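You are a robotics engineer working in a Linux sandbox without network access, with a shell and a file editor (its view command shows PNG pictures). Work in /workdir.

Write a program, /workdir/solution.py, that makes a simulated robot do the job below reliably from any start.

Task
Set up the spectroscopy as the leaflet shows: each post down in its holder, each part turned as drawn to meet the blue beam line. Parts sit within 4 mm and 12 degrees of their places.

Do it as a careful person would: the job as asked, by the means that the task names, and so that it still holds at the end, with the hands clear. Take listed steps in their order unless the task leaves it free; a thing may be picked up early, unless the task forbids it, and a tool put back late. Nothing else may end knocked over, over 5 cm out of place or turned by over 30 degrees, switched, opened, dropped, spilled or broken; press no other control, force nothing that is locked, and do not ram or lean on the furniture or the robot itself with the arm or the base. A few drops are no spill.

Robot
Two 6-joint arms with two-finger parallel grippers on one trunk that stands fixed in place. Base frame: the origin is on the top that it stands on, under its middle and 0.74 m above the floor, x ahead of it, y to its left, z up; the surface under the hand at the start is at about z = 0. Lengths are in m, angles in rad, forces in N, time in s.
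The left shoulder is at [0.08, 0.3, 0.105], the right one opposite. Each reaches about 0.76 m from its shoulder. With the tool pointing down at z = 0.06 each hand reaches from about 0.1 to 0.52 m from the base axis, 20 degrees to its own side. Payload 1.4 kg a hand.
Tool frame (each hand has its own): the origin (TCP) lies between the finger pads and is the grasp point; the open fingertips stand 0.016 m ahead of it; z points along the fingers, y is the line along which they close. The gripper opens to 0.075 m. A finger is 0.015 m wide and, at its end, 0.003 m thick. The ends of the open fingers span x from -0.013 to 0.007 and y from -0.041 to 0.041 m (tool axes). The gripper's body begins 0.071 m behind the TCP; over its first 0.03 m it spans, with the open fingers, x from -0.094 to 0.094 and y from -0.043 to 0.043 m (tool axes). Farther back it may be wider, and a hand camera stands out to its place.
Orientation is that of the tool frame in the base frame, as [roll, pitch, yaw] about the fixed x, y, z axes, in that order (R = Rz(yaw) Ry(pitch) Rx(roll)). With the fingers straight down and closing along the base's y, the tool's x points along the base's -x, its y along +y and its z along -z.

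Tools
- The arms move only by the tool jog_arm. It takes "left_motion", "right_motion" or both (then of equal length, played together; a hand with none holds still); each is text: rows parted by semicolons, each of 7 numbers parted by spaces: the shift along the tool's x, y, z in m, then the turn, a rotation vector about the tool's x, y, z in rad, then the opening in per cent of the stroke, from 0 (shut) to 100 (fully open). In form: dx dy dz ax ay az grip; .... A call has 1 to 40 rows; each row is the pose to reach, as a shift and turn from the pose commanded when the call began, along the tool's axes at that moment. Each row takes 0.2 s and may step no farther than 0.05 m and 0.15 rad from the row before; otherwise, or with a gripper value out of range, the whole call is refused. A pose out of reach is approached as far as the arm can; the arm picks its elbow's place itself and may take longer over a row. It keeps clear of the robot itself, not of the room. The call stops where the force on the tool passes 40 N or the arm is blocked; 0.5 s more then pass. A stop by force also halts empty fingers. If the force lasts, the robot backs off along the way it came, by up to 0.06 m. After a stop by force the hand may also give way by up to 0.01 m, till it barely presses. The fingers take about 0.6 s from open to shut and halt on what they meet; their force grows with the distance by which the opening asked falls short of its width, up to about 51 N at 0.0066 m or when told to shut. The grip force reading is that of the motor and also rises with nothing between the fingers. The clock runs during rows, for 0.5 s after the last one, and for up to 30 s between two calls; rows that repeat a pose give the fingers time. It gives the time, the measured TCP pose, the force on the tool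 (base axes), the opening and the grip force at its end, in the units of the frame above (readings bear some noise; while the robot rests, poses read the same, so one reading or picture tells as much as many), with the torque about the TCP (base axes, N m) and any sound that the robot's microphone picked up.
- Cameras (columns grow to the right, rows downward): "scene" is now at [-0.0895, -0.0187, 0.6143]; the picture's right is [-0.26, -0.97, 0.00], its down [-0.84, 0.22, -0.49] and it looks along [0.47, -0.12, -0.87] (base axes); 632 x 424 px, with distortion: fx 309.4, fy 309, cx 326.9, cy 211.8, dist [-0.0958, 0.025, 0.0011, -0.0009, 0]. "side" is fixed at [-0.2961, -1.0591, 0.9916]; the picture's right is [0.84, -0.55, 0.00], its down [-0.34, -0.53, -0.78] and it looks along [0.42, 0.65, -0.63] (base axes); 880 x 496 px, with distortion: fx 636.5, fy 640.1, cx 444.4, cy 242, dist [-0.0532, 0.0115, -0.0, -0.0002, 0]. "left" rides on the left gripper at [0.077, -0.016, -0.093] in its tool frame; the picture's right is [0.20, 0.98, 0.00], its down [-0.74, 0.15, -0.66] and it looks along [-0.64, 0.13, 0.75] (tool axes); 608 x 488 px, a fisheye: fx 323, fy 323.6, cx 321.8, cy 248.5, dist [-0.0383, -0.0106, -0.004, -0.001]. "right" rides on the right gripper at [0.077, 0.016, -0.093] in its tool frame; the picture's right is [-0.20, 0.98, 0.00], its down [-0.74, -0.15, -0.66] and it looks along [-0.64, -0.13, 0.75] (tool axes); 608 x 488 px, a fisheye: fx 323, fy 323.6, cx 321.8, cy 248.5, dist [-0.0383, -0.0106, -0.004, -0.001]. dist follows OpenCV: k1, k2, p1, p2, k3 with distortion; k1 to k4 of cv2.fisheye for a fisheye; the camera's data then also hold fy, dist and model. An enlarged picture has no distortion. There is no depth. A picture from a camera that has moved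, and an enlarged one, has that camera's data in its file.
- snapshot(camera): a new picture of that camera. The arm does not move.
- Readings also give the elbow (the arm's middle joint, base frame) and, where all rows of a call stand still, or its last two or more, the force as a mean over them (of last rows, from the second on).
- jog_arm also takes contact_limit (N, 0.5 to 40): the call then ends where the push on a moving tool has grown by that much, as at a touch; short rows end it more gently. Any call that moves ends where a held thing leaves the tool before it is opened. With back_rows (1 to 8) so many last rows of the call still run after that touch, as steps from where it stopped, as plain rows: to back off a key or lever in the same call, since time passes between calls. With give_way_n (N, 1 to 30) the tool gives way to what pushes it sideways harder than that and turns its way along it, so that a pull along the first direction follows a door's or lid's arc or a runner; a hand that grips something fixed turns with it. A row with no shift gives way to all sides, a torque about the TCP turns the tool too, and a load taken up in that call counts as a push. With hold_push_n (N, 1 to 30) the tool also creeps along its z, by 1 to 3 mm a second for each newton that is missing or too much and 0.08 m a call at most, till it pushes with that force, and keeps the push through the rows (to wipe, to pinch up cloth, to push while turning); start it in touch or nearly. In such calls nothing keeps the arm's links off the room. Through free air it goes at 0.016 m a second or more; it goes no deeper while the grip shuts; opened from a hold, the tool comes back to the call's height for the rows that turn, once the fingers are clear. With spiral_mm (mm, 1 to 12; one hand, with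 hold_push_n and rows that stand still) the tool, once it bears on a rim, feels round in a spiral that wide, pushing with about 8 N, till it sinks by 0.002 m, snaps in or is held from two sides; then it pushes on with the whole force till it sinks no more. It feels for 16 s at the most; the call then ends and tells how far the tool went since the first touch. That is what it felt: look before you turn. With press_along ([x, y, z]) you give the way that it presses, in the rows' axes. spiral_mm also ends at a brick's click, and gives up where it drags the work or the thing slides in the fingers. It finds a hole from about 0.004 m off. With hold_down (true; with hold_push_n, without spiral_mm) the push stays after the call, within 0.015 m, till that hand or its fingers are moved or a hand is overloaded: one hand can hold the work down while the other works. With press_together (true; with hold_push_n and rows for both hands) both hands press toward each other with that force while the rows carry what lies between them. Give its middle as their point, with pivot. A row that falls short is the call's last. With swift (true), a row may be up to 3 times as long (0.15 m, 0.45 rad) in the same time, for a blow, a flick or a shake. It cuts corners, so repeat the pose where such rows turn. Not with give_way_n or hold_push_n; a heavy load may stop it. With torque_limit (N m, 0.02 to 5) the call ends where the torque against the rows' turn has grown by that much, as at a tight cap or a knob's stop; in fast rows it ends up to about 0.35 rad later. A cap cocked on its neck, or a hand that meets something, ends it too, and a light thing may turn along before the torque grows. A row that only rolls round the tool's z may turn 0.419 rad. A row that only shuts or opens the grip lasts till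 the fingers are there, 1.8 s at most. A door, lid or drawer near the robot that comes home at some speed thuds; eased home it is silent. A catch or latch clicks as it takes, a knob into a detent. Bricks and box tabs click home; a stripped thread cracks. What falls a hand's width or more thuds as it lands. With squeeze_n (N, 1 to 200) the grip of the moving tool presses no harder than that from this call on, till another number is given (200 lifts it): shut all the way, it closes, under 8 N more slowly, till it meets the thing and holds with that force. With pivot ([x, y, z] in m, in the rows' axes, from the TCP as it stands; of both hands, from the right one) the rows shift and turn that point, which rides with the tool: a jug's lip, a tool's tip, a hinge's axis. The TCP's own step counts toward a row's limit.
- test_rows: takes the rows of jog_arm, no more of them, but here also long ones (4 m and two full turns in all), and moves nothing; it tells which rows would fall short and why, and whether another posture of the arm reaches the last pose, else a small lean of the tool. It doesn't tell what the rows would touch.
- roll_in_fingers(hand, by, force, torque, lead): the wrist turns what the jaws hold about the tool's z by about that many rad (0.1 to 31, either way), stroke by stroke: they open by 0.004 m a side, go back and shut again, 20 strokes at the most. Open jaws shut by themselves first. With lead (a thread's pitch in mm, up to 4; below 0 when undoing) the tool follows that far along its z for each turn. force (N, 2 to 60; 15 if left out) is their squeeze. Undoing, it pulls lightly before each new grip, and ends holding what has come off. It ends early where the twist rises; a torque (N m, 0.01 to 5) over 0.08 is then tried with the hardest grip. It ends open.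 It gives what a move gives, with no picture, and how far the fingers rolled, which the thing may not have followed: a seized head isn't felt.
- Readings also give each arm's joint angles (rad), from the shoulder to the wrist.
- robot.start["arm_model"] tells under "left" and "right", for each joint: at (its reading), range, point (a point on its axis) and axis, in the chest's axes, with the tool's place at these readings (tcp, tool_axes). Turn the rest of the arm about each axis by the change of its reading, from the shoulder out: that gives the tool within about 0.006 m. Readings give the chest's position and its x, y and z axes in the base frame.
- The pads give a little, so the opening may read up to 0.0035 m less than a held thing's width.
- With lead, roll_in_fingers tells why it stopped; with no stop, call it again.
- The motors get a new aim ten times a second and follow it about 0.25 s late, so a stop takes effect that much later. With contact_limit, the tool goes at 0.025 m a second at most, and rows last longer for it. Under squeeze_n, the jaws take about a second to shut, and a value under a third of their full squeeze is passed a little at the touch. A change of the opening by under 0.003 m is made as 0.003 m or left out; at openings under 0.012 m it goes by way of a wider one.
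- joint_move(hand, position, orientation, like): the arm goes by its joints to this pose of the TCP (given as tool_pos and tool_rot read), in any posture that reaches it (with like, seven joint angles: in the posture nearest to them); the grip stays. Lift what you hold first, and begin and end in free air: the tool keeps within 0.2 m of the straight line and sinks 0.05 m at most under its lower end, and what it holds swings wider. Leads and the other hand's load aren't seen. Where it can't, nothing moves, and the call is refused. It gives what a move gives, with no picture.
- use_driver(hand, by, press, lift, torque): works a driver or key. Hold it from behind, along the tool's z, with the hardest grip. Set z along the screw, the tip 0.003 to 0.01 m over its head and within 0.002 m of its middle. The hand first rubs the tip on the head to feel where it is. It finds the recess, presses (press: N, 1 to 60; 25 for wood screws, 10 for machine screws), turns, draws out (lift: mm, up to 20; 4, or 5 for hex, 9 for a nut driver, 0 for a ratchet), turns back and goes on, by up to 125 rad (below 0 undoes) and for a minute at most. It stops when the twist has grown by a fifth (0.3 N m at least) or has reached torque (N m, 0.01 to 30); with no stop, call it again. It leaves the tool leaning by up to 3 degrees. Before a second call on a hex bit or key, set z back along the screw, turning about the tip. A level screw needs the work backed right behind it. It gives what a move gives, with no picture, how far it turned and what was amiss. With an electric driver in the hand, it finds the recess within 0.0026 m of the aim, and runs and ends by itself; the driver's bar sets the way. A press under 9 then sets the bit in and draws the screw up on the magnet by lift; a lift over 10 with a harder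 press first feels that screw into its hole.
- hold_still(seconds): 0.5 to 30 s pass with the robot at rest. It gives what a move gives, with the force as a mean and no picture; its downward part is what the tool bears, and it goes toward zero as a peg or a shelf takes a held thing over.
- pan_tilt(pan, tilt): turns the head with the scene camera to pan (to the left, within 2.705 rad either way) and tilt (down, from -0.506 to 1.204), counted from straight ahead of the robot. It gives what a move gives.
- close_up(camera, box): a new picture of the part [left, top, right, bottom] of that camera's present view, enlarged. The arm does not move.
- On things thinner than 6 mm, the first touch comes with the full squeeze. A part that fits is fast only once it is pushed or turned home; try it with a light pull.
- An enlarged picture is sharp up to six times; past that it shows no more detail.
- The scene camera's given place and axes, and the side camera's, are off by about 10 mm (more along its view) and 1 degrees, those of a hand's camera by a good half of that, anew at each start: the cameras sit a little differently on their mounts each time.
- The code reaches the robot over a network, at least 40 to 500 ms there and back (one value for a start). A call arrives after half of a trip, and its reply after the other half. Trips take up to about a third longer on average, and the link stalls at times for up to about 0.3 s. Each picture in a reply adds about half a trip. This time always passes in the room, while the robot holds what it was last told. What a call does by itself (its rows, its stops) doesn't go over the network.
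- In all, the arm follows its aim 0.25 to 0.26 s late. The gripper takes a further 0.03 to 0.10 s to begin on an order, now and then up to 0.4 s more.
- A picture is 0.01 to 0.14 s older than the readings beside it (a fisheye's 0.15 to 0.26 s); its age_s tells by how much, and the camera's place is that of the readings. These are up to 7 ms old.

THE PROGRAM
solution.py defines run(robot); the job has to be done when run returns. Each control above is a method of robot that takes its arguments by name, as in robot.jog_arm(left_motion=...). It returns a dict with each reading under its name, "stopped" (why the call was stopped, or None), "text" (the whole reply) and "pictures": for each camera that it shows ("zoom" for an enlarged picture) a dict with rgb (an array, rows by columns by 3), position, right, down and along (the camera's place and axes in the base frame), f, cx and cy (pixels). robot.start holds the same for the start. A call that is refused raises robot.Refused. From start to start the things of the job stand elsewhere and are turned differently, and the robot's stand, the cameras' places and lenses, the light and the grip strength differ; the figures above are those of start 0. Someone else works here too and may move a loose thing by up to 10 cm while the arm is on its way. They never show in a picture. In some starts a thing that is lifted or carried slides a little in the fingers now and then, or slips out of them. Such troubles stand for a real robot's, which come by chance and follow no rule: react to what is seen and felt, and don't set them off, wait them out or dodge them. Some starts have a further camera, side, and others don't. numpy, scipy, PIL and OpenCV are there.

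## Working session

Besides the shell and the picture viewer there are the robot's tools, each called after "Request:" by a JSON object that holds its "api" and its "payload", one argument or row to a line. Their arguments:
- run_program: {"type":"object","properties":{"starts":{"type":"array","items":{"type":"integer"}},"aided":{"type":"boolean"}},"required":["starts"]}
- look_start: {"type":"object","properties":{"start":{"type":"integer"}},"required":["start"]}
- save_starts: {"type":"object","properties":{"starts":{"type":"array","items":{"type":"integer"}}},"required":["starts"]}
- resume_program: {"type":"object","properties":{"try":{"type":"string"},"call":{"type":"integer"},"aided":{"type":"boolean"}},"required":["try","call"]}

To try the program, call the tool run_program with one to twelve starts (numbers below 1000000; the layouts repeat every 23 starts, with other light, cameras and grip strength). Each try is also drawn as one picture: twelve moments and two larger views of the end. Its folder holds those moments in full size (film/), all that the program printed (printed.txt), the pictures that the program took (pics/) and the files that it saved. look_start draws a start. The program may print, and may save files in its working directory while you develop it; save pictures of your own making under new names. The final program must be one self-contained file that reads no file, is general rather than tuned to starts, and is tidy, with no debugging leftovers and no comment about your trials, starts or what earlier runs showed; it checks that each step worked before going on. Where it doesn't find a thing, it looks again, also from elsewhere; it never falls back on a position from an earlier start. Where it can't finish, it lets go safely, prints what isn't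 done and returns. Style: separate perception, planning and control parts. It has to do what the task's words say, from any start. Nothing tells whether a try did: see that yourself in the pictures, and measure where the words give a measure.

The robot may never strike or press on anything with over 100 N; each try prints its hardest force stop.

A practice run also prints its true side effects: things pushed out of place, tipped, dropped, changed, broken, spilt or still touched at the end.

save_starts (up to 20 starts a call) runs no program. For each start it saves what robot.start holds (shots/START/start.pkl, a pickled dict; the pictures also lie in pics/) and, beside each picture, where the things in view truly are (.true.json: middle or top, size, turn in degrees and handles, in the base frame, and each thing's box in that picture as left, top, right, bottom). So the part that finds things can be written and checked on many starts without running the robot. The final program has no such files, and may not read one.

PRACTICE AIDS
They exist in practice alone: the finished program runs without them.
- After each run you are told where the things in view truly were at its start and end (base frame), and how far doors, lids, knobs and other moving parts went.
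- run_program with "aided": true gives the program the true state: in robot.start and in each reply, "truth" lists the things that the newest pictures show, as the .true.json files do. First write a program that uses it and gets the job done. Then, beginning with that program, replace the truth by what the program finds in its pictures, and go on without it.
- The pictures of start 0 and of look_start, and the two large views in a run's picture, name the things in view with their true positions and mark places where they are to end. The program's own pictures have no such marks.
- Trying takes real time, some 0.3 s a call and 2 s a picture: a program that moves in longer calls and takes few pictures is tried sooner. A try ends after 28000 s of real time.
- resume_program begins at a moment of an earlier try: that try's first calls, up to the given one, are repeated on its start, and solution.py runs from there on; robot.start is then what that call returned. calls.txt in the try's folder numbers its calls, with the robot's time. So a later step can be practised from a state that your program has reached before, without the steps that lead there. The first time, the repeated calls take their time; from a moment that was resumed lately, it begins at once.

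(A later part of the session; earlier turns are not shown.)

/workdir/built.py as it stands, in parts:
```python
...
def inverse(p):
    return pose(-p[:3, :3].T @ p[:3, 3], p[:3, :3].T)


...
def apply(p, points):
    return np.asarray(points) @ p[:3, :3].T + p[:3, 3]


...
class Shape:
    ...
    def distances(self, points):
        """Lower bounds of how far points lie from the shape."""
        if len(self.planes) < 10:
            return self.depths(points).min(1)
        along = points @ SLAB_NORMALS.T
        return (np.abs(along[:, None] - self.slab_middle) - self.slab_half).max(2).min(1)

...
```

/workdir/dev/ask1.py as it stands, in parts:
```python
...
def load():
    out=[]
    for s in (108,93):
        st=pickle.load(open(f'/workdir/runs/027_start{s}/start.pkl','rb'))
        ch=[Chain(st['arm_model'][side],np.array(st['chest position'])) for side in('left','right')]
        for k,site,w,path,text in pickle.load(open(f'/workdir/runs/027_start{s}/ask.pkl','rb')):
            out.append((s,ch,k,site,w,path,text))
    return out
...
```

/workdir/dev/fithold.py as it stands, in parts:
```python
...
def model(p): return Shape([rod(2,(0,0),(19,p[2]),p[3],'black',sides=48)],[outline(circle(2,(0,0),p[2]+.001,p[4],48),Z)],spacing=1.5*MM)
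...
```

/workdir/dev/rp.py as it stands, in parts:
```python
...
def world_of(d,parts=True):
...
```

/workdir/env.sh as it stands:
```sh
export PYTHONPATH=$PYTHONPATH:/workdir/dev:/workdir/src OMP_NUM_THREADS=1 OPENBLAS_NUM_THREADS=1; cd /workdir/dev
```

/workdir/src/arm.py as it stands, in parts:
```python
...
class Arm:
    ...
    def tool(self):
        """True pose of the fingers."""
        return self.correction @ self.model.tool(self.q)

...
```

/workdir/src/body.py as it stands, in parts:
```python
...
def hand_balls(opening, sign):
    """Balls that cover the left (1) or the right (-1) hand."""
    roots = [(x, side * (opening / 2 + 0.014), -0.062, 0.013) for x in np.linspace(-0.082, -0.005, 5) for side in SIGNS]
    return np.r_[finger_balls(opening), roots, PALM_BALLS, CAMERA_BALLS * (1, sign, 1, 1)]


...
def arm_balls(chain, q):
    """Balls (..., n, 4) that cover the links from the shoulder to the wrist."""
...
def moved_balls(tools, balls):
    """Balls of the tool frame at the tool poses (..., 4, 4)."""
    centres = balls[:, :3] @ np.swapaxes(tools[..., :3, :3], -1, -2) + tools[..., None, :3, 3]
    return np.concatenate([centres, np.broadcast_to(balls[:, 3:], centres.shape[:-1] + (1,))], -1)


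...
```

```bash
cd /workdir; cat src/plan.py
```

```text
from space import *
#--
# ======================================================================
# Planning, part 2: grasps, and the transfers that take a part to its place
# ======================================================================

BACK = 38 * MM
TIGHT = 2.5 * MM
TRANSFER_COST = 3.0
FEW_DIRECTIONS, MANY_DIRECTIONS = 24, 72
# How much wider than a part the fingers open, and where on their pads they take it, each with its cost.
SLACKS = ((16 * MM, 0.0), (8 * MM, 1.0))
PAD_POINTS = ((PAD, 0.0), (np.array([-0.5, 0, 11]) * MM, 0.9), (np.array([0.5, 0, 14.5]) * MM, 3.0))


class Grasp:
    """A pose of the tool in a part's frame. The part's own shape leaves the fingers so much slack."""

    def __init__(self, tool, width, slack, cost):
        self.tool, self.width, self.slack, self.cost = tool, width, slack, cost


@lru_cache(maxsize=None)
def grasps_of(kind, count):
    """Every way to bring the fingers to one of a kind's grips, from so many directions round each.

    Only the finer choice has those that come from under a part which usually stands."""
    grasps, shape = [], kind.shape
    from_under = count > FEW_DIRECTIONS or not kind.has_post or not kind.stands

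    def is_clear(tool, balls):
        centres = apply(tool, balls[:, :3])
        near = np.all(np.abs(centres - shape.middle) < shape.high - shape.middle + 1.2 * balls[:, 3:] + MM, axis=1)
        return not near.any() or (shape.distances(centres[near]) - 1.2 * balls[near, 3]).min() > MM

    def is_flat(point, axis, width, along):
        faces = point - 6 * MM * along + np.outer(SIGNS, axis) * width / 2
        return shape.depths(faces).min(1).max() < 0.7 * MM

    for point, axis, width, cost in kind.grips:
        shut = hand_balls(width + 3 * MM, 0)
        sweeps = [np.concatenate([hand_balls(width + slack * share, 0) - (0, 0, back, 0) for share in (0.6, 1)
                                  for back in (0, 7 * MM, 15 * MM, 25 * MM, BACK)]) for slack, _ in SLACKS]
        astray = np.concatenate([finger_balls(width + 8 * MM) + (x * MM, 0, z * MM, 0)
                                 for x, z in ((-3, 0), (3, 0), (0, 4))])
        first = unit(np.cross(axis, X if abs(axis[0]) < 0.9 else Y))
        directions = [turn(axis * 2 * np.pi * k / count) @ first for k in range(count)]
        for closing, along in ((sign * axis, direction) for sign in SIGNS for direction in directions):
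            axes = np.c_[np.cross(closing, along), closing, along]
            for pad, surcharge in PAD_POINTS[:2 + is_flat(point, axis, width, along)]:
                tool = pose(point - axes @ pad, axes)
                if (along[2] < 0.3 or from_under) and is_clear(tool, shut):
                    slack = next((slack for (slack, _), sweep in zip(SLACKS, sweeps) if is_clear(tool, sweep)), None)
                    surcharge += 4 * (kind.has_post and kind.stands and not is_clear(tool, astray))
                    grasps += [Grasp(tool, width, slack, cost + surcharge)] if slack else []
    return grasps


class Place:
    """A pose in which a part may be left: in a holder (by number), on carriers, or loose."""

    def __init__(self, where, cost=0.0, holder=None, carriers=(), final=False):
        self.pose, self.cost, self.holder, self.carriers, self.final = where, cost, holder, carriers, final
        self.lift = 41 * MM if holder is not None else 30 * MM


class Rating:
    """What each grasp costs each arm at a place: to hold the part there (0), and to lift it too (1).

    Till an entry is checked for room, its cost is the least that it could be."""

    def __init__(self, place, count):
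        self.place, self.costs = place, np.full((2, 2, count), np.inf)
        self.q, self.openings = np.zeros((3, 2, count, 6), np.float32), np.zeros((2, count))
        self.checked, self.batch = np.zeros((2, count), bool), 8


class Transfer:
    """One grasp of one arm takes a part from place to place, or swings it round in its holder."""

    def __init__(self, arm, grasp, source, target, openings, cost=0.0, swing=None):
        self.arm, self.grasp, self.source, self.target = arm, grasp, source, target
        self.openings, self.cost, self.swing = openings, cost, swing


def holder_of(world, part):
    """Number of the holder that a part's post is in, or None."""
    local = inverse(world.board) @ part.pose
    distances = np.linalg.norm(HOLDERS - local[:2, 3], axis=1)
    inside = distances.min() < 5 * MM and local[2, 2] > 0.98 and local[2, 3] < HOLDER_TOP - 5 * MM
    return int(distances.argmin()) if part.kind.has_post and inside else None


def in_holder(world, number, yaw):
    return world.board @ pose((*HOLDERS[number], HOLDER_FLOOR), turn(Z * yaw))


class Planner:
    """Finds the cheapest chain of transfers that brings one part to one of its goals.

    Shunned are tool poses (arm, pose, cost) at which something went wrong before. Ignored things count as absent."""

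    def __init__(self, world, arms, space_of, part, grasps, shunned, ignored=()):
        self.world, self.arms, self.space_of, self.part = world, arms, space_of, part
        self.grasps, self.shunned, self.ignored = list(grasps), shunned, [part, *ignored]
        self.bearer = next((arm for arm in arms if arm.held is part), None)
        if self.bearer:
            self.grasps.append(Grasp(inverse(self.bearer.hold), self.bearer.grasp.width, self.bearer.grasp.slack, 0.0))
        self.tools, self.widths, self.slacks, self.own_costs = (
            np.array([getattr(grasp, name) for grasp in self.grasps]) for name in ("tool", "width", "slack", "cost"))
        self.start = self.rate(Place(part.pose, holder=None if self.bearer else holder_of(world, part),
                                     carriers=world.under(part)))
        self.riders = [rider for rider in world.riders(part) if rider not in ignored]
        if self.riders:
            self.start.costs[1] = np.inf
        if self.bearer:
            self.start.costs[:], self.start.checked[:] = np.inf, True
            self.start.costs[1, arms.index(self.bearer), -1] = 0

    def rate(self, place):
        """Rates the grasps at a place by reach, by lean and by how flatly the camera looks."""
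        rating, tools = Rating(place, len(self.grasps)), place.pose @ self.tools
        tips = np.array([(x, y, 15.5, 0) for x in (-5.3, 6.6) for y in (-1, 1)]) * MM
        heights = [moved_balls(tools, balls)[..., 2] - balls[:, 3] for balls in (tips, HAND_CORNERS)]
        floor = BOARD_TOP if place.holder is not None else 0.0
        numbers = np.flatnonzero((heights[0].min(1) - np.abs(tools[:, 2, 1]) * self.widths / 2 > floor)
                                 & (heights[1].min(1) > floor) & (tools[:, 2, 2] < -0.07))
        tools = tools[numbers]
        for side, arm in enumerate(self.arms):
            q, margins = arm.solve(np.array([tools, tools @ pose(-Z * BACK), pose(Z * place.lift) @ tools]))
            margins = np.minimum.accumulate(np.where(np.abs(q - q[0]).max(2) < 0.8, margins, -1))[1:]
            lean = np.arccos(-tools[:, 2, 2].clip(-1, 1))
            cost = (lean / 0.9) ** 2 + self.own_costs[numbers] / 2
            cost += 2 * ramp(lean, 0.7, 1.3) * (place.holder is not None)
            cost += 1.2 * ramp(tools[:, 2, :3] @ unit(arm.model.camera[:3, 3] - PAD), 0.65, 0.25)
            for tool, surcharge in ((tool, surcharge) for other, tool, surcharge in self.shunned if other is arm):
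                apart = np.linalg.norm((tools - tool)[:, :3] / (0.6, 0.6, 0.6, 0.03), axis=(1, 2))
                cost = cost + surcharge * np.exp(-apart ** 2)
            rating.q[:, side, numbers] = q
            rating.costs[:, side, numbers] = np.where(margins > 0.03, cost + 1.5 * ramp(margins, 0.15, 0.03), np.inf)
        return rating

    def check(self, rating, side, order):
        """Adds the cost of lacking room and sight to a batch of an arm's grasps, taken in this order."""
        numbers = order[~rating.checked[side, order] & np.isfinite(rating.costs[0, side, order])][:rating.batch]
        rating.checked[side, numbers], rating.batch = True, min(2 * rating.batch, 128)
        arm, place = self.arms[side], rating.place
        space, least = self.space_of(arm, self.ignored, place.carriers), np.full((2, len(numbers)), np.inf)
        lens, tools, widths = arm.model.camera[:3, 3], place.pose @ self.tools[numbers], self.widths[numbers]
        shut = np.zeros(len(numbers))
        for width in np.unique(widths):
            shut[widths == width] = space.room(moved_balls(tools[widths == width], finger_balls(width)))
        for slack, surcharge in SLACKS:
            openings = np.minimum(widths + slack, STROKE)
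            worth = (self.slacks[numbers] >= slack) & (least[1] > surcharge + 0.5)
            for opening in np.unique(openings[worth]):
                some = np.flatnonzero(worth & (openings == opening))
                taken, backed, lifted = rating.q[:, side, numbers[some]].astype(float)
                q = np.r_[np.linspace(taken, backed, 4), [lifted]].reshape(-1, 6)
                room, own = np.minimum.accumulate(space.gaps(q, opening)[:2].reshape(2, 5, -1), axis=1)[:, -2:]
                room = np.minimum(room, shut[some])
                costs = 5 * ramp(room, 15 * MM, TIGHT) ** 2 + 5 * ramp(own, 25 * MM, 4 * MM) ** 2 + surcharge
                costs += 14 * ramp(room, TIGHT, MM) + 14 * ramp(own, 4 * MM, -MM)
                costs[(room < MM) | (own < -MM)] = np.inf
                better = (costs[1] < least[1, some]) | (np.isinf(least[1, some]) & (costs[0] < least[0, some]))
                least[:, some[better]], rating.openings[side, numbers[some[better]]] = costs[:, better], opening
        sight = np.array([(*(lens + share * (PAD - lens)), (4 + 10 * share) * MM) for share in (0.25, 0.4, 0.55, 0.7)])
        least += 4 * ramp(space.room(moved_balls(tools, sight)), 0, -10 * MM)
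        if place.holder is not None or place.final:
            cameras = arm.model.tool(rating.q[2, side, numbers].astype(float)) @ arm.model.camera
            sights = apply(self.world.board, DOTS) - cameras[:, None, :3, 3]
            dots = ((unit(sights) @ cameras[:, :3, 2:3])[..., 0] > 0.8).sum(1)
            least += 2 * ramp(dots, 25, 5)
        rating.costs[:, side, numbers] += least

    def cost_of_picking(self):
        while True:
            costs = self.start.costs[1]
            side, number = np.unravel_index(np.argmin(costs), costs.shape)
            if self.start.checked[side, number] or np.isinf(costs[side, number]):
                return costs[side, number]
            self.check(self.start, side, np.argsort(costs[side], kind="stable"))

    def links(self, source, ratings):
        """The best transfer from a rated place to each of the others: (target, cost, costs, ratings passed, swing)."""
        for target in ratings:
            yield target, source.costs[1] + target.costs[1], [source, target], None
        ring = [rating for rating in ratings if rating.place.holder == source.place.holder is not None]
        for sign in SIGNS:
            swings = [(sign * (heading(r.place.pose) - heading(source.place.pose)) + 0.01) % (2 * np.pi) - 0.01
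                      for r in ring]
            passed, last_swing, worst = [source], 0.0, source.costs[0]
            for swing, target in sorted(zip(swings, ring), key=lambda pair: pair[0]):
                if swing - last_swing > 0.6:
                    break
                steady = np.abs(target.q[0] - passed[-1].q[0]).max(2) < 1.0
                worst = np.where(steady, np.maximum(worst, target.costs[0]), np.inf)
                passed, last_swing = passed + [target], swing
                yield target, source.costs[0] + worst + 0.2 * swing - 1.0, passed, sign * swing

    def shortest(self, ratings, limit):
        """Cost and links of the cheapest chain by the ratings as they stand."""
        chains, done = {self.start: (0.0, [])}, set()
        to_come = TRANSFER_COST - 1 + min(rating.costs[0].min() for rating in ratings if rating.place.final), 0.0
        while len(done) < len(chains):
            source = min((r for r in chains if r not in done), key=lambda r: chains[r][0] + to_come[r.place.final])
            cost, chain = chains[source]
            if source.place.final:
                return cost, chain
            done.add(source)
            for target, costs, passed, swing in self.links(source, ratings):
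                total = cost + TRANSFER_COST + costs.min() + target.place.cost
                if total + to_come[target.place.final] < limit and total < chains.get(target, (np.inf,))[0]:
                    chains[target] = (total, chain + [(costs, passed, swing)])
        return np.inf, []

    def cheapest(self, ratings, limit=60.0):
        """Checks the room along the cheapest chain till one holds. Gives its cost and its transfers."""
        while True:
            cost, chain = self.shortest(ratings, limit)
            transfers, sure = [], True
            for costs, passed, swing in chain:
                side, number = np.unravel_index(np.argmin(costs), costs.shape)
                for rating in passed:
                    if not rating.checked[side, number]:
                        self.check(rating, side, np.argsort(costs[side], kind="stable"))
                        sure = False
                ends = passed[0], passed[-1]
                transfers.append(Transfer(self.arms[side], self.grasps[number], *(end.place for end in ends),
                                          [end.openings[side, number] for end in ends], costs[side, number], swing))
            if sure:
                return cost, transfers

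    def is_free(self, place, margin):
        points, holder = apply(place.pose, self.part.shape.hull_points), place.holder
        passed = [self.world.plate, *self.ignored, *self.riders, *place.carriers]
        return all(thing.shape.distances(apply(inverse(thing.pose), points)).min() > margin
                   for thing in self.world.things(but=passed + ([] if holder is None else [self.world.holders[holder]]))
                   if np.linalg.norm(thing.centre - points[0]) < thing.shape.radius + 0.15)

    def holder_places(self, number, yaws, cost):
        places = [Place(in_holder(self.world, number, yaw), cost, number) for yaw in yaws]
        return [place for place in places if self.is_free(place, 3 * MM)]

    def table_spots(self):
        """Free spots of the table, among the things that are known to stand on it."""
        things, kind = self.world.things(but=[self.part]), self.part.kind
        hull = ConvexHull([thing.centre[:2] for thing in things + [self.part]] + self.world.trodden).equations
        spots, chosen = grid_over(((0.15, 0.55), (-0.6, 0.6)), 0.02), []
        spots = spots[(spots[:, :2] @ hull[:, :2].T + hull[:, 2]).max(1) < 0]
        room = np.min([thing.shape.distances(apply(inverse(thing.pose), spots + Z * z)) for thing in things
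                       for z in (0.02, 0.07)], axis=0)
        room = np.minimum(room - kind.shape.radius, 0.05)
        for wish in [self.part.centre] + [(x, y * s, 0) for x, y in ((0.25, 0.05), (0.35, 0.35)) for s in SIGNS]:
            apart = np.min([np.linalg.norm(spots - other, axis=1) for other in chosen + [Z]], axis=0)
            chosen.append(spots[np.argmax(room - 0.15 * np.linalg.norm(spots - wish, axis=1) - (apart < 0.08))])
        return chosen

    def table_places(self):
        """Places on the table, with the part lying as it does or, by a quarter turn at most, nearer to its usual way.

        To lay down a part that stands on its post is costly, and to balance it on its post is the last resort."""
        shape, kind, up = self.part.shape, self.part.kind, self.part.pose[2, :3]
        rests = [rest @ twin[:3, :3] for rest in kind.usual_rests + kind.other_rests for twin in kind.symmetries]
        steady = [rest for rest in rests if not kind.has_post or rest[2, 2] < 0.9]
        present = max(steady, key=lambda rest: rest[2] @ up)
        usual = kind.usual_rests[0] if not kind.has_post or not kind.stands else present
        between = max(steady, key=lambda rest: min(rest[2] @ up, rest[2] @ kind.usual_rests[0][2]))
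        chosen = [usual] if kind.name == "cell" and abs(up[0]) < 0.5 else [present, between, usual]
        chosen += [np.eye(3)] * (kind.has_post and kind.stands)
        chosen = [rest for k, rest in enumerate(chosen) if all(rest[2] @ other[2] < 0.99 for other in chosen[:k])]
        poses = [pose(spot - rotation @ shape.middle * (1, 1, 0) - Z * lowest(shape, pose(rotation=rotation)), rotation)
                 for spot in self.table_spots() for rotation in (spin @ rest for rest in chosen for spin in spins(8))]
        places = [Place(where, 1.5 + kind.has_post * (10.0 if where[2, 2] > 0.9 else 4.5 * (up[2] > 0.9)))
                  for where in poses]
        return [place for place in places if self.is_free(place, 10 * MM) and PLATE.distances(
            apply(inverse(self.world.board) @ place.pose, shape.hull_points) * (1, 1, 0) + Z * 0.015).min() > 5 * MM]

    def spare_places(self, barred=None):
        """Places to leave the part in for a while: empty holders other than the barred one, and the table."""
        taken = [barred] + [holder_of(self.world, part) for part in self.world.parts if not part.held]
        numbers = [number for number in range(len(HOLDERS)) if number not in taken and self.part.kind.has_post]
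        return [place for number in numbers
                for place in self.holder_places(number, np.arange(6) * np.pi / 3, 1.0)] + self.table_places()

    def leave(self, places):
        """Transfers that bring the part to any one of the places."""
        ratings = [self.rate(Place(p.pose, p.cost, p.holder, p.carriers, final=True)) for p in places]
        transfers = self.cheapest(ratings)[1] if places else []
        for transfer in transfers:
            transfer.target = next(place for place in places if place.pose is transfer.target.pose)
        return transfers

    def plan(self, goals, thorough):
        """Cost and transfers to one of the goals, by way of other places only where that pays."""
        if not self.is_free(goals[0], MM):
            return np.inf, []
        ratings, own = [self.rate(goal) for goal in goals], goals[0].holder
        best = self.cheapest(ratings)
        if own is not None and (best[0] > TRANSFER_COST + 5 or self.start.place.holder == own):
            yaw = heading(inverse(self.world.board) @ goals[0].pose)
            yaws = [yaw + k * np.pi / 6 for k in range(12) if k % (12 // self.part.kind.fold)]
            ratings += [self.rate(place) for place in self.holder_places(own, yaws, 0.0)]
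            best = self.cheapest(ratings)
        if thorough and best[0] > 2 * TRANSFER_COST + 6 and np.isfinite(self.start.costs[1]).any():
            ratings += [self.rate(place) for place in self.spare_places(own)]
            best = self.cheapest(ratings, min(best[0] + 0.01, 60.0))
        return best
```

```bash
cd /workdir; . ./env.sh; grep -n "PLAN iris" -A 34 ../runs/030_start119/log.txt | head -60 | cut -c1-190; cat ../runs/030_start119/printed.txt; cat ../src/space.py
```

```text
654:[1031 1146] PLAN iris 3.2 L w10/26/26 lean 0/0 goal
655-[1032 1148]    mv l 2 d 0.0 err [0.1 0.2 0.1] [-0.  -0.   0.1] F [-0.3  0.2 -0.2] w 25.8   
656-[1033 1151]    mv l 13 d 115.2 err [ 3.7 -0.2  3.9] [-0.1 -1.   0.4] F [ 0.4 -0.1 -0.4] w 25.8   
657-[1034 1151]   dots [-1.5  0.  -1. ] [ 0.1  0.  -0. ]
658-[1034 1151]   update iris 0.52 sight 0.99 [-0.5  0.6 -0.2] [-0.1  0.   0.2] at [484.7 188.6  48.6] v088_iris
659-[1036 1154]    mv l 10 d 22.1 err [ 1.7  0.3 -1.9] [ 0.2 -0.4 -0.5] F [-0.9  0.8 -1.3] w 25.8   
660-[1037 1156]    mv l 9 d 2.6 err [ 3.1 -1.5  1. ] [-0.1 -0.7  0. ] F [3.2 0.7 0.9] w 25.8   
661-[1038 1159]    mv l 8 d 3.6 err [ 1.7  0.2 -1. ] [-0.2 -0.3  0.1] F [-1.6  0.4 -1.9] w 25.8   
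662-[1039 1159]   dots [ 2.3 -0.1  0.1] [-0.1 -0.3 -0. ]
663-[1039 1159]   update iris 0.56 sight 0.99 [-0.1  0.   0.1] [-0.1 -0.1  0.2] at [484.6 188.6  48.7] v089_iris
664-[1041 1163]    mv l 16 d 37.2 err [-6.1  0.3 14.1] [-0.5 -0.1  0.3] F [0.3 0.4 3.2] w 25.8   
665-[1042 1166]    mv l 13 d 33.8 err [-9.2  1.8 -0.5] [0.3 2.1 0.2] F [-0.2  0.5 -0.2] w 25.8   
666-[1042 1166] PRINT the hand was held up on its way to the iris
667:[1042 1166] PLAN iris 3.6 L w10/26/26 lean 14/15 goal
668-[1046 1173]    mv l 30 d 66.4 err [ 0.1  0.9 -0.8] [0.3 0.4 0.1] F [ 3.4 -1.7  1. ] w 25.8   
669-[1048 1176]    mv l 10 d 45.4 err [0.5 1.  0.9] [0.1 0.2 0.2] F [1.4 0.2 0.5] w 25.8   
670-[1048 1176]   dots [-1.8  1.4 -0.3] [0.2 0.1 0. ]
671-[1048 1176]   update iris 0.63 sight 0.99 [ 0.6 -2.1  0.2] [ 0.2 -0.   0. ] at [485.2 186.6  48.9] v090_iris
672-[1050 1179]    mv l 10 d 20.3 err [-1.7  0.2 -1.6] [ 0.   0.2 -0.2] F [-6.1  0.3 -2.7] w 25.8   
673-[1051 1181]    mv l 9 d 2.3 err [ 0.5 -0.7  4.1] [-0.2 -0.3 -0.1] F [-1.5  0.7 -0.2] w 25.8   
674-[1052 1181]   dots [-0.  -0.6  0. ] [ 0.  0. -0.]
675-[1052 1181]   update iris 0.62 sight 0.99 [ 0.  -0.2 -0.4] [ 0.2  0.  -0.1] at [485.2 186.4  48.5] v091_iris
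676-[1054 1185]    mv l 15 d 42.3 err [-0.2  0.8 -4. ] [0.2 0.1 0.2] F [-4.4  1.5 -2.4] w 25.8   
677-[1055 1188]    mv l 9 d 4.1 err [ 0.1 -1.   1.8] [-0.  -0.1  0. ] F [2.8 0.1 0.2] w 25.8   
678-[1056 1190]    mv l 8 d 2.0 err [-0.4  0.2  0.1] [-0.   0.2 -0.3] F [ 0.7 -0.7  0.4] w 25.8   
679-[1057 1191]    mv l 2 d 0.0 err [ 0.1 -0.2 -0.1] [-0. -0.  0.] F [ 2.5 -0.5  0.9] w 9.4   
680-[1058 1192]    mv l 1 d 0.0 err [ 0.1 -0.2 -0.1] [-0. -0.  0.] F [ 1.4 -0.3  1.5] w 9.4   
681-[1058 1192]  closed iris width 9.4 of 10.0 [-0.4  0.1  0.2] [-0.1  0.2 -0.3]
682-[1060 1195]    mv l 13 d 30.0 err [ 0.6  0.2 -1.1] [-0.   0.   0.2] F [2.3 0.1 0.2] w 9.4   
683-[1061 1195]   dots [ 0.3  0.9 -0.5] [0.  0.  0.1]
684-[1061 1195]   inhand 0.60 0.60 [ 0.3  0.2 -0.5] [ 0.3  0.2 -0.2] v092_held
685-[1067 1202]    mv l 30 d 240.9 err [-0.   0.  -1.2] [0.3 0.2 0.1] F [-1.5  0.6 -3.2] w 9.2   
686-[1068 1203]    mv l 2 d 0.0 err [ 0.1  0.1 -0.7] [0.3 0.1 0.2] F [ 0.8 -1.4  0.2] w 9.2   
687-[1068 1203]   dots [-0.6 -0.1  0.1] [-0.1 -0.  -0.1]
688-[1069 1203]   inhand 0.15 0.56 SLID [3.6 0.1 3.8] [-0.7  0.3  0.2] v093_held
689-[1070 1206]    mv l 9 d 4.1 err [-0.5 -0.4  0.8] [-0.2 -0.2 -0.5] F [0.2 0.7 0.1] w 9.2   
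690-[1071 1206]   dots [ 0.7  0.4 -0.2] [-0.   0.   0.2]
691-[1071 1206]   inhand 0.55 0.55 [ 0.2 -0.  -0.5] [-0.1 -0.1 -0.1] v094_held
692-[1073 1209]    mv l 8 d 1.1 err [ 0.1  0.6 -0.8] [0.2 0.  0.6] F [ 0.4  0.  -1. ] w 9.2   
693-[1075 1211]    mv l 8 d 1.1 err [-0.5 -1.   0.1] [-0.1 -0.  -0.6] F [ 0.3  0.1 -1.6] w 9.2   
694-[1077 1214]    mv l 8 d 1.1 err [-0.7  0.9 -0.9] [0.2 0.3 0.3] F [-0.2 -0.9  0.1] w 9.2   
695-[1079 1216]    mv l 8 d 1.5 err [0.1 0.  0.1] [-0.1 -0.1 -0.1] F [ 0.3 -0.2 -0.1] w 9.2   
696-[1081 1218]    mv l 10 d 13.0 err [1.  0.3 1.4] [-0.1 -0.1  0. ] F [ 0.9  0.6 -0.2] w 9.2   
697-[1081 1218]  down to 20.0 [ 1.1  0.  21.4] [-0.1 -0.1  0.1] F [ 0.9  0.6 -0.2]
698-[1084 1222]    mv l 13 d 22.5 err [0.4 0.6 2.4] [ 0.  -0.1  0.2] F [-0.3 -1.2 -0.1] w 9.2   
699-[1084 1222]  down to -2.5 [ 0.6  0.6 -0.1] [ 0.  -0.1  0.2] F [-0.3 -1.2 -0.1]
700-[1084 1222]    mv l 1 d 2.5 err [ 0.7  0.6 -0.1] [0.1 0.1 0.2] F [-1.9  0.  -2.5] w 9.2   
701-[1085 1224]    mv l 2 d 0.0 err [0.7 0.6 0.3] [ 0.1 -0.   0.2] F [-0.7 -0.2  0. ] w 22.2   
the hand was held up on its way to the cradle
the mirror is not where it was
the hand was held up on its way to the iris
All parts are set up.
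from arm import *
#--
# ======================================================================
# Planning, part 1: free space and paths
# ======================================================================

PARK = np.array([0, -0.8, 1.85, 0.55, 1.57, -1.3])
ROOMY = 25 * MM
ABOVE_ALL = 0.13
# So high may the furniture beyond the table's ends be.
NEIGHBOUR_HEIGHT = 0.125


def borne(gaps):
    """Gaps to what bears a part count for more, as they are well known and a touch does no harm."""
    return 3 * gaps + 2 * MM


class Space:
    """What one arm has to keep clear of, with the other arm parked."""

    def __init__(self, world, arm, other, ignored=(), carriers=()):
        self.arm, self.carriers = arm, carriers
        self.things = world.things(but=[*ignored, arm.held, *world.feet])
        feet = [FOOT_BALLS + (*one.chain.base, 0) for one in (arm, other)]
        self.own_foot, self.others = feet[0], np.r_[POLE_BALLS, feet[1], other.balls(PARK)]
        places = np.array([thing.centre for thing in world.parts + world.stands] + [(0.52, 0, 0)])
        self.ends = np.array(world.ends) + (-0.02, 0.02)
        self.low = np.array([-0.45, min(-0.52, places[:, 1].min() - 0.19)])
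        self.high = np.array([max(0.66, places[:, 0].max() + 0.07), max(0.52, places[:, 1].max() + 0.19)])

    def room(self, balls):
        """Clearance, up to ROOMY, of each set of balls (sets, balls, 4)."""
        centres, radii = balls[..., :3].reshape(-1, 3), balls[..., 3].ravel()
        room = np.minimum(centres[:, :2] - self.low, self.high - centres[:, :2]).min(1) + ROOMY / 2
        beside = np.minimum(centres[:, 1] - self.ends[0], self.ends[1] - centres[:, 1])
        room = np.minimum(room, np.maximum(beside, centres[:, 2] - NEIGHBOUR_HEIGHT))
        room = np.minimum(np.minimum(room - radii, borne(centres[:, 2] - radii)), ROOMY)
        squares, low, high = (centres ** 2).sum(1), centres.min(0) - radii.max(), centres.max(0) + radii.max()
        for thing in self.things:
            centre, reach = thing.centre, thing.shape.radius + ROOMY
            if np.all((centre + reach > low) & (centre - reach < high)):
                near = np.flatnonzero(squares - 2 * centres @ centre + centre @ centre < (reach + radii) ** 2)
                gaps = thing.shape.distances(apply(inverse(thing.pose), centres[near])) - radii[near]
                room[near] = np.minimum(room[near], borne(gaps) if thing in self.carriers else gaps)
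        return room.reshape(balls.shape[:2]).min(1)

    def gaps(self, q, opening, load=None):
        """At joint angles (n, 6): the gaps to things, to the robot itself and to the table's top.

        A load is given as points in the tool frame."""
        arm = self.arm
        balls, guard = hand_balls(opening, arm.model.sign), guard_balls(opening, arm.model.sign)
        if load is not None:
            load = np.c_[load, np.full(len(load), 1.5 * MM)]
            balls, guard = np.r_[balls, load], np.r_[guard, load[:18]]
        hand, links = moved_balls(arm.correction @ arm.model.tool(q), balls), arm_balls(arm.chain, q)
        guard = moved_balls(arm.chain.forward(q), guard)
        own = [ball_gaps(np.concatenate([guard, links], 1), self.others), ball_gaps(guard, self.own_foot),
               ball_gaps(guard, links[:, :8])]
        return np.array([np.minimum(self.room(hand), self.room(links[:, 1:])), np.min(own, axis=0),
                         (hand[..., 2] - hand[..., 3]).min(1)])

    def clearance(self, q, opening, load=None):
        return self.gaps(q, opening, load)[:2].min(0)

    def raised(self, q, height):
        """Joint angles with the arm swung up at the shoulder."""
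        reach = np.linalg.norm((self.arm.chain.forward(q)[:3, 3] - self.arm.chain.base)[:2])
        return q - np.eye(6)[1] * height / max(reach, 0.25)

    def hoisted(self, q, height, outward=0.0):
        """Joint angles with the wrist higher, the hand leaning no more than it has to."""
        chain, tool = self.arm.chain, self.arm.chain.forward(q)
        shift = Z * height + outward * unit((tool[:3, 3] - chain.base) * (1, 1, 0))
        return np.clip(chain.solve(shifted(tool, shift))[0], chain.limits[:, 0] + 0.06, chain.limits[:, 1] - 0.06)

    def detours(self, start, goal, random):
        """Lists of joint angles to go by, the short and plain ones first."""
        heights = (0, 0.05), (0.05, 0), (0.05, 0.05), (0.04, 0.1), (0.1, 0.04), (0.1, 0.1), (0.15, 0.15), (0.22, 0.22)
        plain = [[]] + [[lift(start, a), lift(goal, b)] for lift in (self.raised, self.hoisted) for a, b in heights]
        yield from sorted(plain, key=lambda vias: np.abs(np.diff([start, *vias, goal], axis=0)).max(1).sum())
        limits, model = self.arm.chain.limits, self.arm.model
        for k in range(160):
            ends = []
            for q in (start, goal):
                height, back = random.uniform(0.02, 0.2), random.uniform(0, 0.07)
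                backed = model.solve(model.tool(q) @ pose(-Z * back))
                ends.append([backed[0]] * int(backed[1] > 0.03 and k % 3 == 0))
                q = ends[-1][0] if ends[-1] else q
                ends[-1].append(self.hoisted(q, height, random.normal() * 0.05) if random.random() < 0.6
                                else self.raised(q, height))
            middle = ((ends[0][-1] + ends[1][-1]) / 2 if k % 2 else PARK) + random.normal(size=6) * 0.35
            yield ends[0] + [np.clip(middle, limits[:, 0] + 0.1, limits[:, 1] - 0.1)] * (k % 4 != 0) + ends[1][::-1]

    def route(self, goal, random):
        """Corners of a free path to the given joint angles, above all loose parts except near its ends."""
        arm = self.arm
        load = None if arm.held is None else apply(arm.hold, arm.held.shape.hull_points)
        opening, ends = max(arm.opening, arm.width), np.array([arm.aim, goal])
        end_gaps, end_places = self.gaps(ends, opening, load), arm.model.tool(ends)[:, None, :3, 3]
        best, best_lack = None, np.inf
        for number, vias in enumerate(self.detours(*ends, random)):
            corners = np.array([arm.aim, *vias, goal])
            path = np.concatenate([np.linspace(a, b, int(np.abs(b - a).max() / 0.04) + 4)
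                                   for a, b in zip(corners, corners[1:])])
            tools = arm.model.tool(path)
            margins = arm.model.solve(tools)[1]
            if margins.min() < min(0.04, *margins[[0, -1]]) - 0.005:
                continue
            away = tools[:, :3, 3] - end_places
            far, aside = np.linalg.norm(away, axis=2), np.linalg.norm(away[..., :2], axis=2)
            wanted = (end_gaps[..., None] - MM + np.array([0.15 * far, 0.15 * far, 0.9 * aside - 0.01])).min(1)
            lacks = np.minimum(wanted, [[18 * MM], [30 * MM], [ABOVE_ALL]]) - self.gaps(path, opening, load)
            lack = (lacks.max(1) * (1, 0.5, 0.12)).max()
            if lack < best_lack and (lack > 10 * MM or arm.permits(path)):
                best, best_lack = corners[1:], lack
            if best_lack <= (0.5 * MM if number < 16 else 4 * MM):
                break
        trace('route', number, best_lack)
        if best_lack > 10 * MM:
            raise Barred("there is no free path")
        return best

    def viewpoints(self, target, distances, count, random):
        """Joint angles, far apart, from which the hand's camera sees a point of the table."""
        arm, size = self.arm, 6000
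        chain, offset = arm.chain, target - arm.chain.base
        q = random.uniform((-0.8, -0.7, 0.5, 1.9, 0.95, -1.9), (0.8, 1.1, 2.4, 3.4, 2.2, 1.9), (size, 6))
        q[:, 0] += chain.sense * np.arctan2(offset[1], max(offset[0], 0.1))
        q[:, 3] -= q[:, 1] + q[:, 2]
        tools = arm.model.tool(q)
        cameras = tools @ arm.model.camera
        sight = target - cameras[:, :3, 3]
        distance, local = np.linalg.norm(sight, axis=1), (unit(sight)[:, None] @ cameras[:, :3, :3])[:, 0]
        cost = (np.linalg.norm(local - (0, -0.2, 0.98), axis=1) * 2 + unit(sight)[:, 2]
                + 8 * np.abs(distance - np.clip(distance, *distances)))
        cost[arm.model.solve(tools)[1] < 0.1] = np.inf
        order = np.argsort(cost)[:600]
        order = order[np.all(self.gaps(q[order], STROKE).T > (20 * MM, 35 * MM, ABOVE_ALL + 0.02), axis=1)][:60]
        chosen = list(order[:1])
        while 0 < len(chosen) < min(count, len(order)):
            apart = np.linalg.norm((q[order, None] - q[chosen]) * (2, 1.5, 1.5, 1.5, 1.5, 0.5), axis=2).min(1)
            chosen.append(order[np.argmax(apart - cost[order])])
        return list(q[chosen])


def ball_gaps(balls, others):
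    """Least gap between each set of balls (sets, n, 4) and other balls, one set of them or one for each."""
    a, b = balls[..., :3], others[..., :3]
    squares = (a * a).sum(-1)[..., None] + (b * b).sum(-1)[..., None, :] - 2 * a @ np.swapaxes(b, -1, -2)
    return (np.sqrt(np.abs(squares)) - balls[:, :, None, 3] - others[..., None, :, 3]).min((1, 2))
```

```bash
cd /workdir; . ./env.sh; cat vm.py; python vm.py 030_start119:88,89,90,91; cat near.py
```

```text
"""python vm.py run:n run:n ... crops from several runs"""
from vw import *
import os
ims=[]
for a in sys.argv[1:]:
    r,ns=a.split(':')
    for n in map(int,ns.split(',')):
        v,t,e=loadv(r,n); ims.append(crop(v,[(KINDS[k].shape,w) for k,w in t],size=int(os.environ.get('SIZE',320)),pad=float(os.environ.get('PAD',1.4)),gain=float(os.environ.get('GAIN',1.3)),text='%s %d'%(r[-7:],n)))
mont(ims,'/workdir/pics/a.png',min(4,len(ims)))
"""python near.py run kind [n moves]: how near the arms came to a part as first surveyed"""
from t8 import *
d='/workdir/runs/'+sys.argv[1]; arms,W=world_of(d); P=[p for p in W.parts if p.kind.name==sys.argv[2]]
for k,(side,start,lead,path,leads,q,held,F,w) in enumerate(pickle.load(open(d+'/moves.pkl','rb'))[:int(sys.argv[3])]):
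    a=arms[side=='right']; Q=np.r_[[start],path,[q]]; B=np.concatenate([arm_balls(a.chain,Q),moved_balls(a.model.tool(Q),hand_balls(w,a.model.sign))],1)
    for p in P:
        g=p.shape.distances(apply(inverse(p.pose),B[...,:3].reshape(-1,3))).reshape(B.shape[:2])-B[...,3]
        if g.min()<.06: print(k,side,len(path),(p.centre*1e3).round(),'gap %.0f'%(g.min()*1e3),'ball',np.unravel_index(g.argmin(),g.shape),F)
```

View /workdir/pics/a.png

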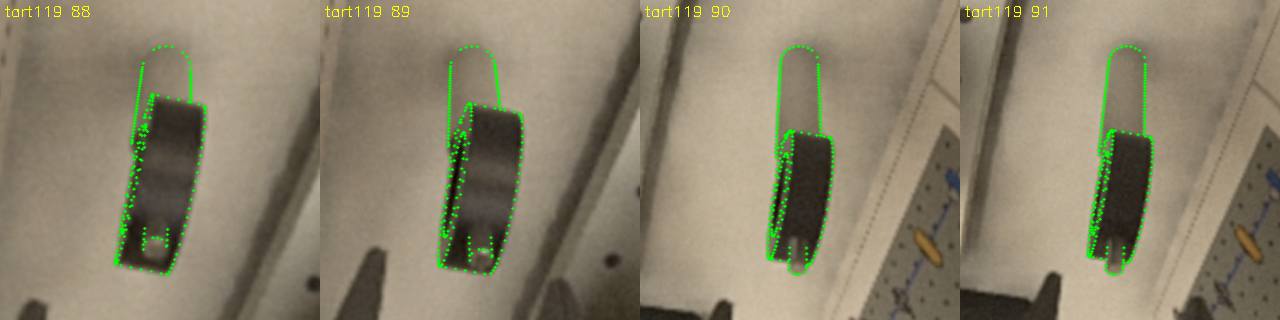

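```bash
cd /workdir; . ./env.sh; cat t8.py | head -50; cat > /tmp/n2.py <<'EOF'
from t8 import *
d='/workdir/runs/030_start119'; arms,W=world_of(d)
M=pickle.load(open(d+'/moves.pkl','rb'))
for k,(side,start,lead,path,leads,q,held,F,w) in enumerate(M):
    a=arms[side=='right']; T=a.model.tool(q)
    if np.linalg.norm(T[:2,3]-(.485,.188))<.02 and T[2,3]<.11:
        for nm,qq in (('q',q),('aim',path[-1])):
            B=np.concatenate([arm_balls(a.chain,qq),moved_balls(a.model.tool(qq),hand_balls(w,a.model.sign))])
            out=[]
            for t in W.leaflet:
                g=t.shape.distances(apply(inverse(t.pose),B[:,:3]))-B[:,3]; out.append((round(g.min()*1e3,1),g.argmin(),(B[g.argmin()]*1e3).round()))
            print(k,nm,(a.model.tool(qq)[:3,3]*1e3).round(),out,F)
print(W.leaflet[0].pose, len(arm_balls(arms[0].chain,q)))
EOF
python /tmp/n2.py; cat ../src/body.py
```

```text
"""offline test of the job's planning on the surveyed worlds: python t8.py [layouts]; env JIG (mm of random shift), SEED, SHOW (cost), WHY"""
from rp import *
import job, scout as sc
from job import *
def nm(W,t): return t.kind.name if t.kind else 'plate' if t is W.plate else 'holder' if t in W.holders else 'stand' if t in W.stands else 'leaflet' if t in W.leaflet else 'foot'
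def describe(t):
    T=t.target; return '%s%s w%d/%d lean %d/%d %s'%(t.arm.side[0].upper(),'~' if t.swing is not None else '',t.grasp.width*1e3,t.openings[0]*1e3,*(np.degrees(np.arccos(-(p.pose@t.grasp.tool)[2,2])) for p in(t.source,T)),'goal' if T.final else 'H%d'%T.holder if T.holder is not None else 'table')
def culprit(W,sp,q,opening):
    all_=sp.things; sp.things=[]; g=sp.gaps(q,opening).min(1); out=[(g[0],'bounds/table'),(g[1],'self')]
    for t in all_:
        sp.things=[t]; c=sp.gaps(q,opening)[0].min()
        if c<g[0]-1e-6: out.append((c,nm(W,t)))
    sp.things=all_; return ' '.join('%s %.0f'%(n,c*1e3) for c,n in sorted(out)[:3] if c<.012)
def why(J,p,place,top=3):
    rows=[]; W=J.world
    for a in J.arms:
        sp=J.scout.space(a,[p],place.carriers)
        for g in grasps_of(p.kind,24)[::1+len(grasps_of(p.kind,24))//500]:
            T=place.pose@g.tool; q,m=a.model.solve(np.array([T,T@pose(-Z*BACK),shifted(T,Z*place.lift)]))
            if m.min()>-0.15 and T[2,2]<0.1:
                c=sp.clearance(q,g.width+.008); rows.append((min(c.min()/.003,1+(m.min()-.03)/.03),a,g,T,q,m,c,sp))
    for _,a,g,T,q,m,c,sp in sorted(rows,key=lambda r:-r[0])[:top]: print('      ',a.side,int(g.width*1e3),T[:3,2],'m',m,'c',(c*1e3).round(),culprit(W,sp,q,g.width+.008))
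def make(L,jig=0,seed=0):
    arms,W=world_of(folder(L)); rng=np.random.default_rng(seed*100+L)
    M=pose((*rng.normal(size=2)*jig*MM,0),turn(Z*rng.normal()*jig*0.002))
    W.put_board(M@W.board)
    for t in W.stands+W.leaflet+W.parts: t.pose=M@t.pose
    for a in arms: a.permits=lambda *x,**k:True; a.model.calibrated=True
    S=Scout.__new__(Scout); S.arms,S.world,S.random=arms,W,np.random.default_rng(1); S.survey=S.review=S.look_again=lambda *a:None
    sc.Scout,keep=(lambda r:S),job.Scout; job.Scout=sc.Scout; J=Job(None); job.Scout=sc.Scout=keep
    return J
def play(L,jig=0,seed=0):
    J=make(L,jig,seed); W=J.world; out=[]; t0=time.process_time(); n=[0]; order=[]; show=float(os.environ.get('SHOW',99))
    def carry_out(part,t):
        n[0]+=1; part.pose=t.target.pose; order.append(part.kind.name[:4]+('' if t.target.final else '~' if t.swing is not None else '*'))
        if t.cost>show: out.append('   %s %.1f %s'%(part.kind.name,t.cost,describe(t)))
    def hook(tag,*a):
        if tag=='plan' and (os.environ.get('PL') or 'room' in a[0]): out.append('   PLAN %s %.1f %s'%(a[0],a[1][0],', '.join(map(describe,a[1][2]))))
    HOOK[0]=hook
    J.hands.carry_out=carry_out; J.run()
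    undone=[s for s in STEPS if not J.is_done(s)]
    print('L',L,'seed',seed,'transfers',n[0],'%.0fs'%(time.process_time()-t0),'UNDONE %s'%undone if undone else '',' '.join(order) if n[0]>12 or undone else ''); out and print('\n'.join(out))
    for s in undone if os.environ.get('WHY') else ():
        if goals_of(W,s):
            for p in W.parts:
                if p.kind is STEPS[s][0] and not any(part_of(W,o,1.5) is p for o in STEPS):
                    print('   ',s,p.centre*1e3,np.round(np.degrees(heading(p.pose))),p.pose[2,:3]); why(J,p,Place(p.pose,carriers=W.under(p)),3)
                    print('     goal'); why(J,p,goals_of(W,s)[0],1)
    sys.stdout.flush(); return J
if __name__=='__main__':
354 q [477. 187. 107.] [(np.float64(75.8), np.int64(24), array([492., 180.,  91.,   0.]))] [0.3 0.4 3.2]
354 aim [483. 187.  93.] [(np.float64(64.1), np.int64(24), array([498., 180.,  77.,   0.]))] [0.3 0.4 3.2]
360 q [485. 191.  87.] [(np.float64(59.2), np.int64(154), array([500., 193.,  70.,   0.]))] [-4.4  1.5 -2.4]
360 aim [485. 190.  91.] [(np.float64(60.8), np.int64(154), array([501., 192.,  74.,   0.]))] [-4.4  1.5 -2.4]
361 q [485. 189.  93.] [(np.float64(61.4), np.int64(154), array([501., 191.,  76.,   0.]))] [2.8 0.1 0.2]
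361 aim [485. 190.  91.] [(np.float64(60.8), np.int64(154), array([501., 192.,  74.,   0.]))] [2.8 0.1 0.2]
362 q [485. 190.  91.] [(np.float64(61.2), np.int64(154), array([500., 192.,  75.,   0.]))] [ 0.7 -0.7  0.4]
362 aim [485. 190.  91.] [(np.float64(60.8), np.int64(154), array([501., 192.,  74.,   0.]))] [ 0.7 -0.7  0.4]
363 q [485. 190.  91.] [(np.float64(68.3), np.int64(154), array([492., 192.,  74.,   0.]))] [ 2.5 -0.5  0.9]
363 aim [485. 190.  91.] [(np.float64(68.4), np.int64(154), array([492., 192.,  75.,   0.]))] [ 2.5 -0.5  0.9]
364 q [485. 190.  91.] [(np.float64(68.3), np.int64(154), array([492., 192.,  74.,   0.]))] [ 1.4 -0.3  1.5]
364 aim [485. 190.  91.] [(np.float64(68.4), np.int64(154), array([492., 192.,  75.,   0.]))] [ 1.4 -0.3  1.5]
[[ 1.    0.02  0.    0.53]
 [-0.02  1.    0.    0.26]
 [ 0.    0.    1.   -0.  ]
 [ 0.    0.    0.    1.  ]] 17
from parts import *
from kin import *
#--
# ======================================================================
# The robot's body: the hand in its tool frame, and balls that cover an arm
# ======================================================================

STROKE = 75 * MM
PAD = np.array([-2, 0, 7]) * MM
# Sections of a finger in mm: z, the x of its slanted edge, its inner and its outer y.
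FINGER_SECTIONS = np.array([(15.5, -5.3, 0, 2.5), (-11.7, -29, 1.1, 7.45), (-50, -63, 2.8, 23.7), (-71, -70, 3, 26)])
FINGER_FRONT = 6.6


def finger_pieces(sign, opening=0.0):
    sections = [[(x, sign * (y + opening / MM / 2), z) for x in (far, FINGER_FRONT) for y in (inner, outer)]
                for z, far, inner, outer in FINGER_SECTIONS]
    return [solid(a + b, "black") for a, b in zip(sections, sections[1:])]


def finger_points():
    points = []
    for z in (15.5, 11, 6, 0, -6, -12, -21, -31, -41, -51, -61, -71):
        far, inner, outer = (np.interp(-z, -FINGER_SECTIONS[:, 0], column) for column in FINGER_SECTIONS.T[1:])
        count = int((FINGER_FRONT - far) / (7 - 0.15 * z)) + 2
        points += [(x, y, z) for x in np.linspace(far, FINGER_FRONT, count) for y in (inner, outer)]
    return np.array(points) * MM


FINGERS = {sign: Shape(finger_pieces(sign), spacing=10 * MM) for sign in SIGNS}
FINGER_POINTS = finger_points()
PALM_BALLS = np.array([(x, y, -86, 17) for x in np.linspace(-80, -7, 5) for y in np.linspace(-31, 31, 4)]
                      + [(-44, 0, -120, 38), (-44, 0, -160, 40)]) * MM
CAMERA_BALLS = np.array([(85, -18, -106, 22), (62, -14, -107, 15), (42, -10, -109, 15), (20, -5, -115, 15)]) * MM
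HAND_CORNERS = np.array([(x, y, -61, 14) for x in (-82, -5) for y in (-20, 20)] + [(85, 0, -106, 22)]) * MM
HAND_GUARD = np.array([(-77, -23, -74, 21), (-78, 11, -87, 23), (-44, -22, -85, 15), (-36, 25, -86, 18),
                       (-12, -24, -78, 15), (-10, 27, -77, 18), (-46, 0, -121, 29), (-46, 0, -150, 29),
                       (86, -19, -109, 16), (45, -13, -99, 15)]) * MM
FINGER_GUARD = np.array([(5, 1, 13, 3), (-8, 0, 10, 6), (0, 1, -10, 9), (-25, 5, -16, 9), (0, 8, -31, 10),
                         (-83, 14, -61, 15), (-51, 1, -59, 26), (-1, 16, -58, 11)]) * MM


def finger_balls(opening):
    """Points on both fingers, as rows of (x, y, z, radius)."""
    points = np.concatenate([(FINGER_POINTS + Y * opening / 2) * (1, sign, 1) for sign in SIGNS])
    return np.c_[points, np.zeros(len(points))]


def hand_balls(opening, sign):
    """Balls that cover the left (1) or the right (-1) hand."""
    roots = [(x, side * (opening / 2 + 0.014), -0.062, 0.013) for x in np.linspace(-0.082, -0.005, 5) for side in SIGNS]
    return np.r_[finger_balls(opening), roots, PALM_BALLS, CAMERA_BALLS * (1, sign, 1, 1)]


def guard_balls(opening, sign):
    """The balls of the left (1) or the right (-1) hand that the robot keeps clear of its own body."""
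    finger = FINGER_GUARD + (0, opening / 2, 0, 0)
    return np.r_[HAND_GUARD * (1, sign, 1, 1), finger, finger * (1, -1, 1, 1)]


def arm_balls(chain, q):
    """Balls (..., n, 4) that cover the links from the shoulder to the wrist."""
    joints = chain.skeleton(q)
    shoulder, elbow, bend, wrist = (joints[..., k, :] for k in range(4))
    normal = unit(np.cross(Z, shoulder - chain.base))
    crank = elbow - 0.058 * np.cross(normal, unit(bend - elbow))
    centres = ([shoulder + share * (elbow - shoulder) for share in np.linspace(0, 1, 8)]
               + [crank + share * (bend - crank) for share in np.linspace(0.1, 1, 7)]
               + [wrist, wrist - 0.055 * np.cross(normal, unit(wrist - bend))])
    radii = np.array([45, 44, 35, 36, 41, 46, 46, 52, 50, 44, 40, 40, 40, 42, 46, 42, 42]) * MM
    centres = np.stack(centres, -2)
    return np.concatenate([centres, np.broadcast_to(radii[:, None], centres.shape[:-1] + (1,))], -1)


def moved_balls(tools, balls):
    """Balls of the tool frame at the tool poses (..., 4, 4)."""
    centres = balls[:, :3] @ np.swapaxes(tools[..., :3, :3], -1, -2) + tools[..., None, :3, 3]
    return np.concatenate([centres, np.broadcast_to(balls[:, 3:], centres.shape[:-1] + (1,))], -1)


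# What stands fixed: the head's pole, and each arm's foot with its plate.
POLE_BALLS = np.array([(-1, 0, 24, 52), (0, 0, 80, 31)] + [(25 - 0.31 * z, 0, z, 22) for z in range(115, 440, 35)]
                      + [(-130, 0, z, 90) for z in (500, 560, 620)]) * MM
FOOT_BALLS = np.array([(-4, 0, 32, 45), (6, 0, 97, 56)] + [(x, y * sign, 43, radius) for sign in SIGNS for x, y, radius
                       in ((21, 90, 16), (-17, 88, 20), (3, 98, 16), (28, 70, 17))]) * MM
ARM_FOOT = Shape([block((-38, 38), (-102, 102), (0, 8), "black"), rod(2, (0, 0), (0, 65), 42, "black", sides=8),
                  rod(2, (0, 0), (65, 145), 58, "black", sides=8)], spacing=20 * MM)
```

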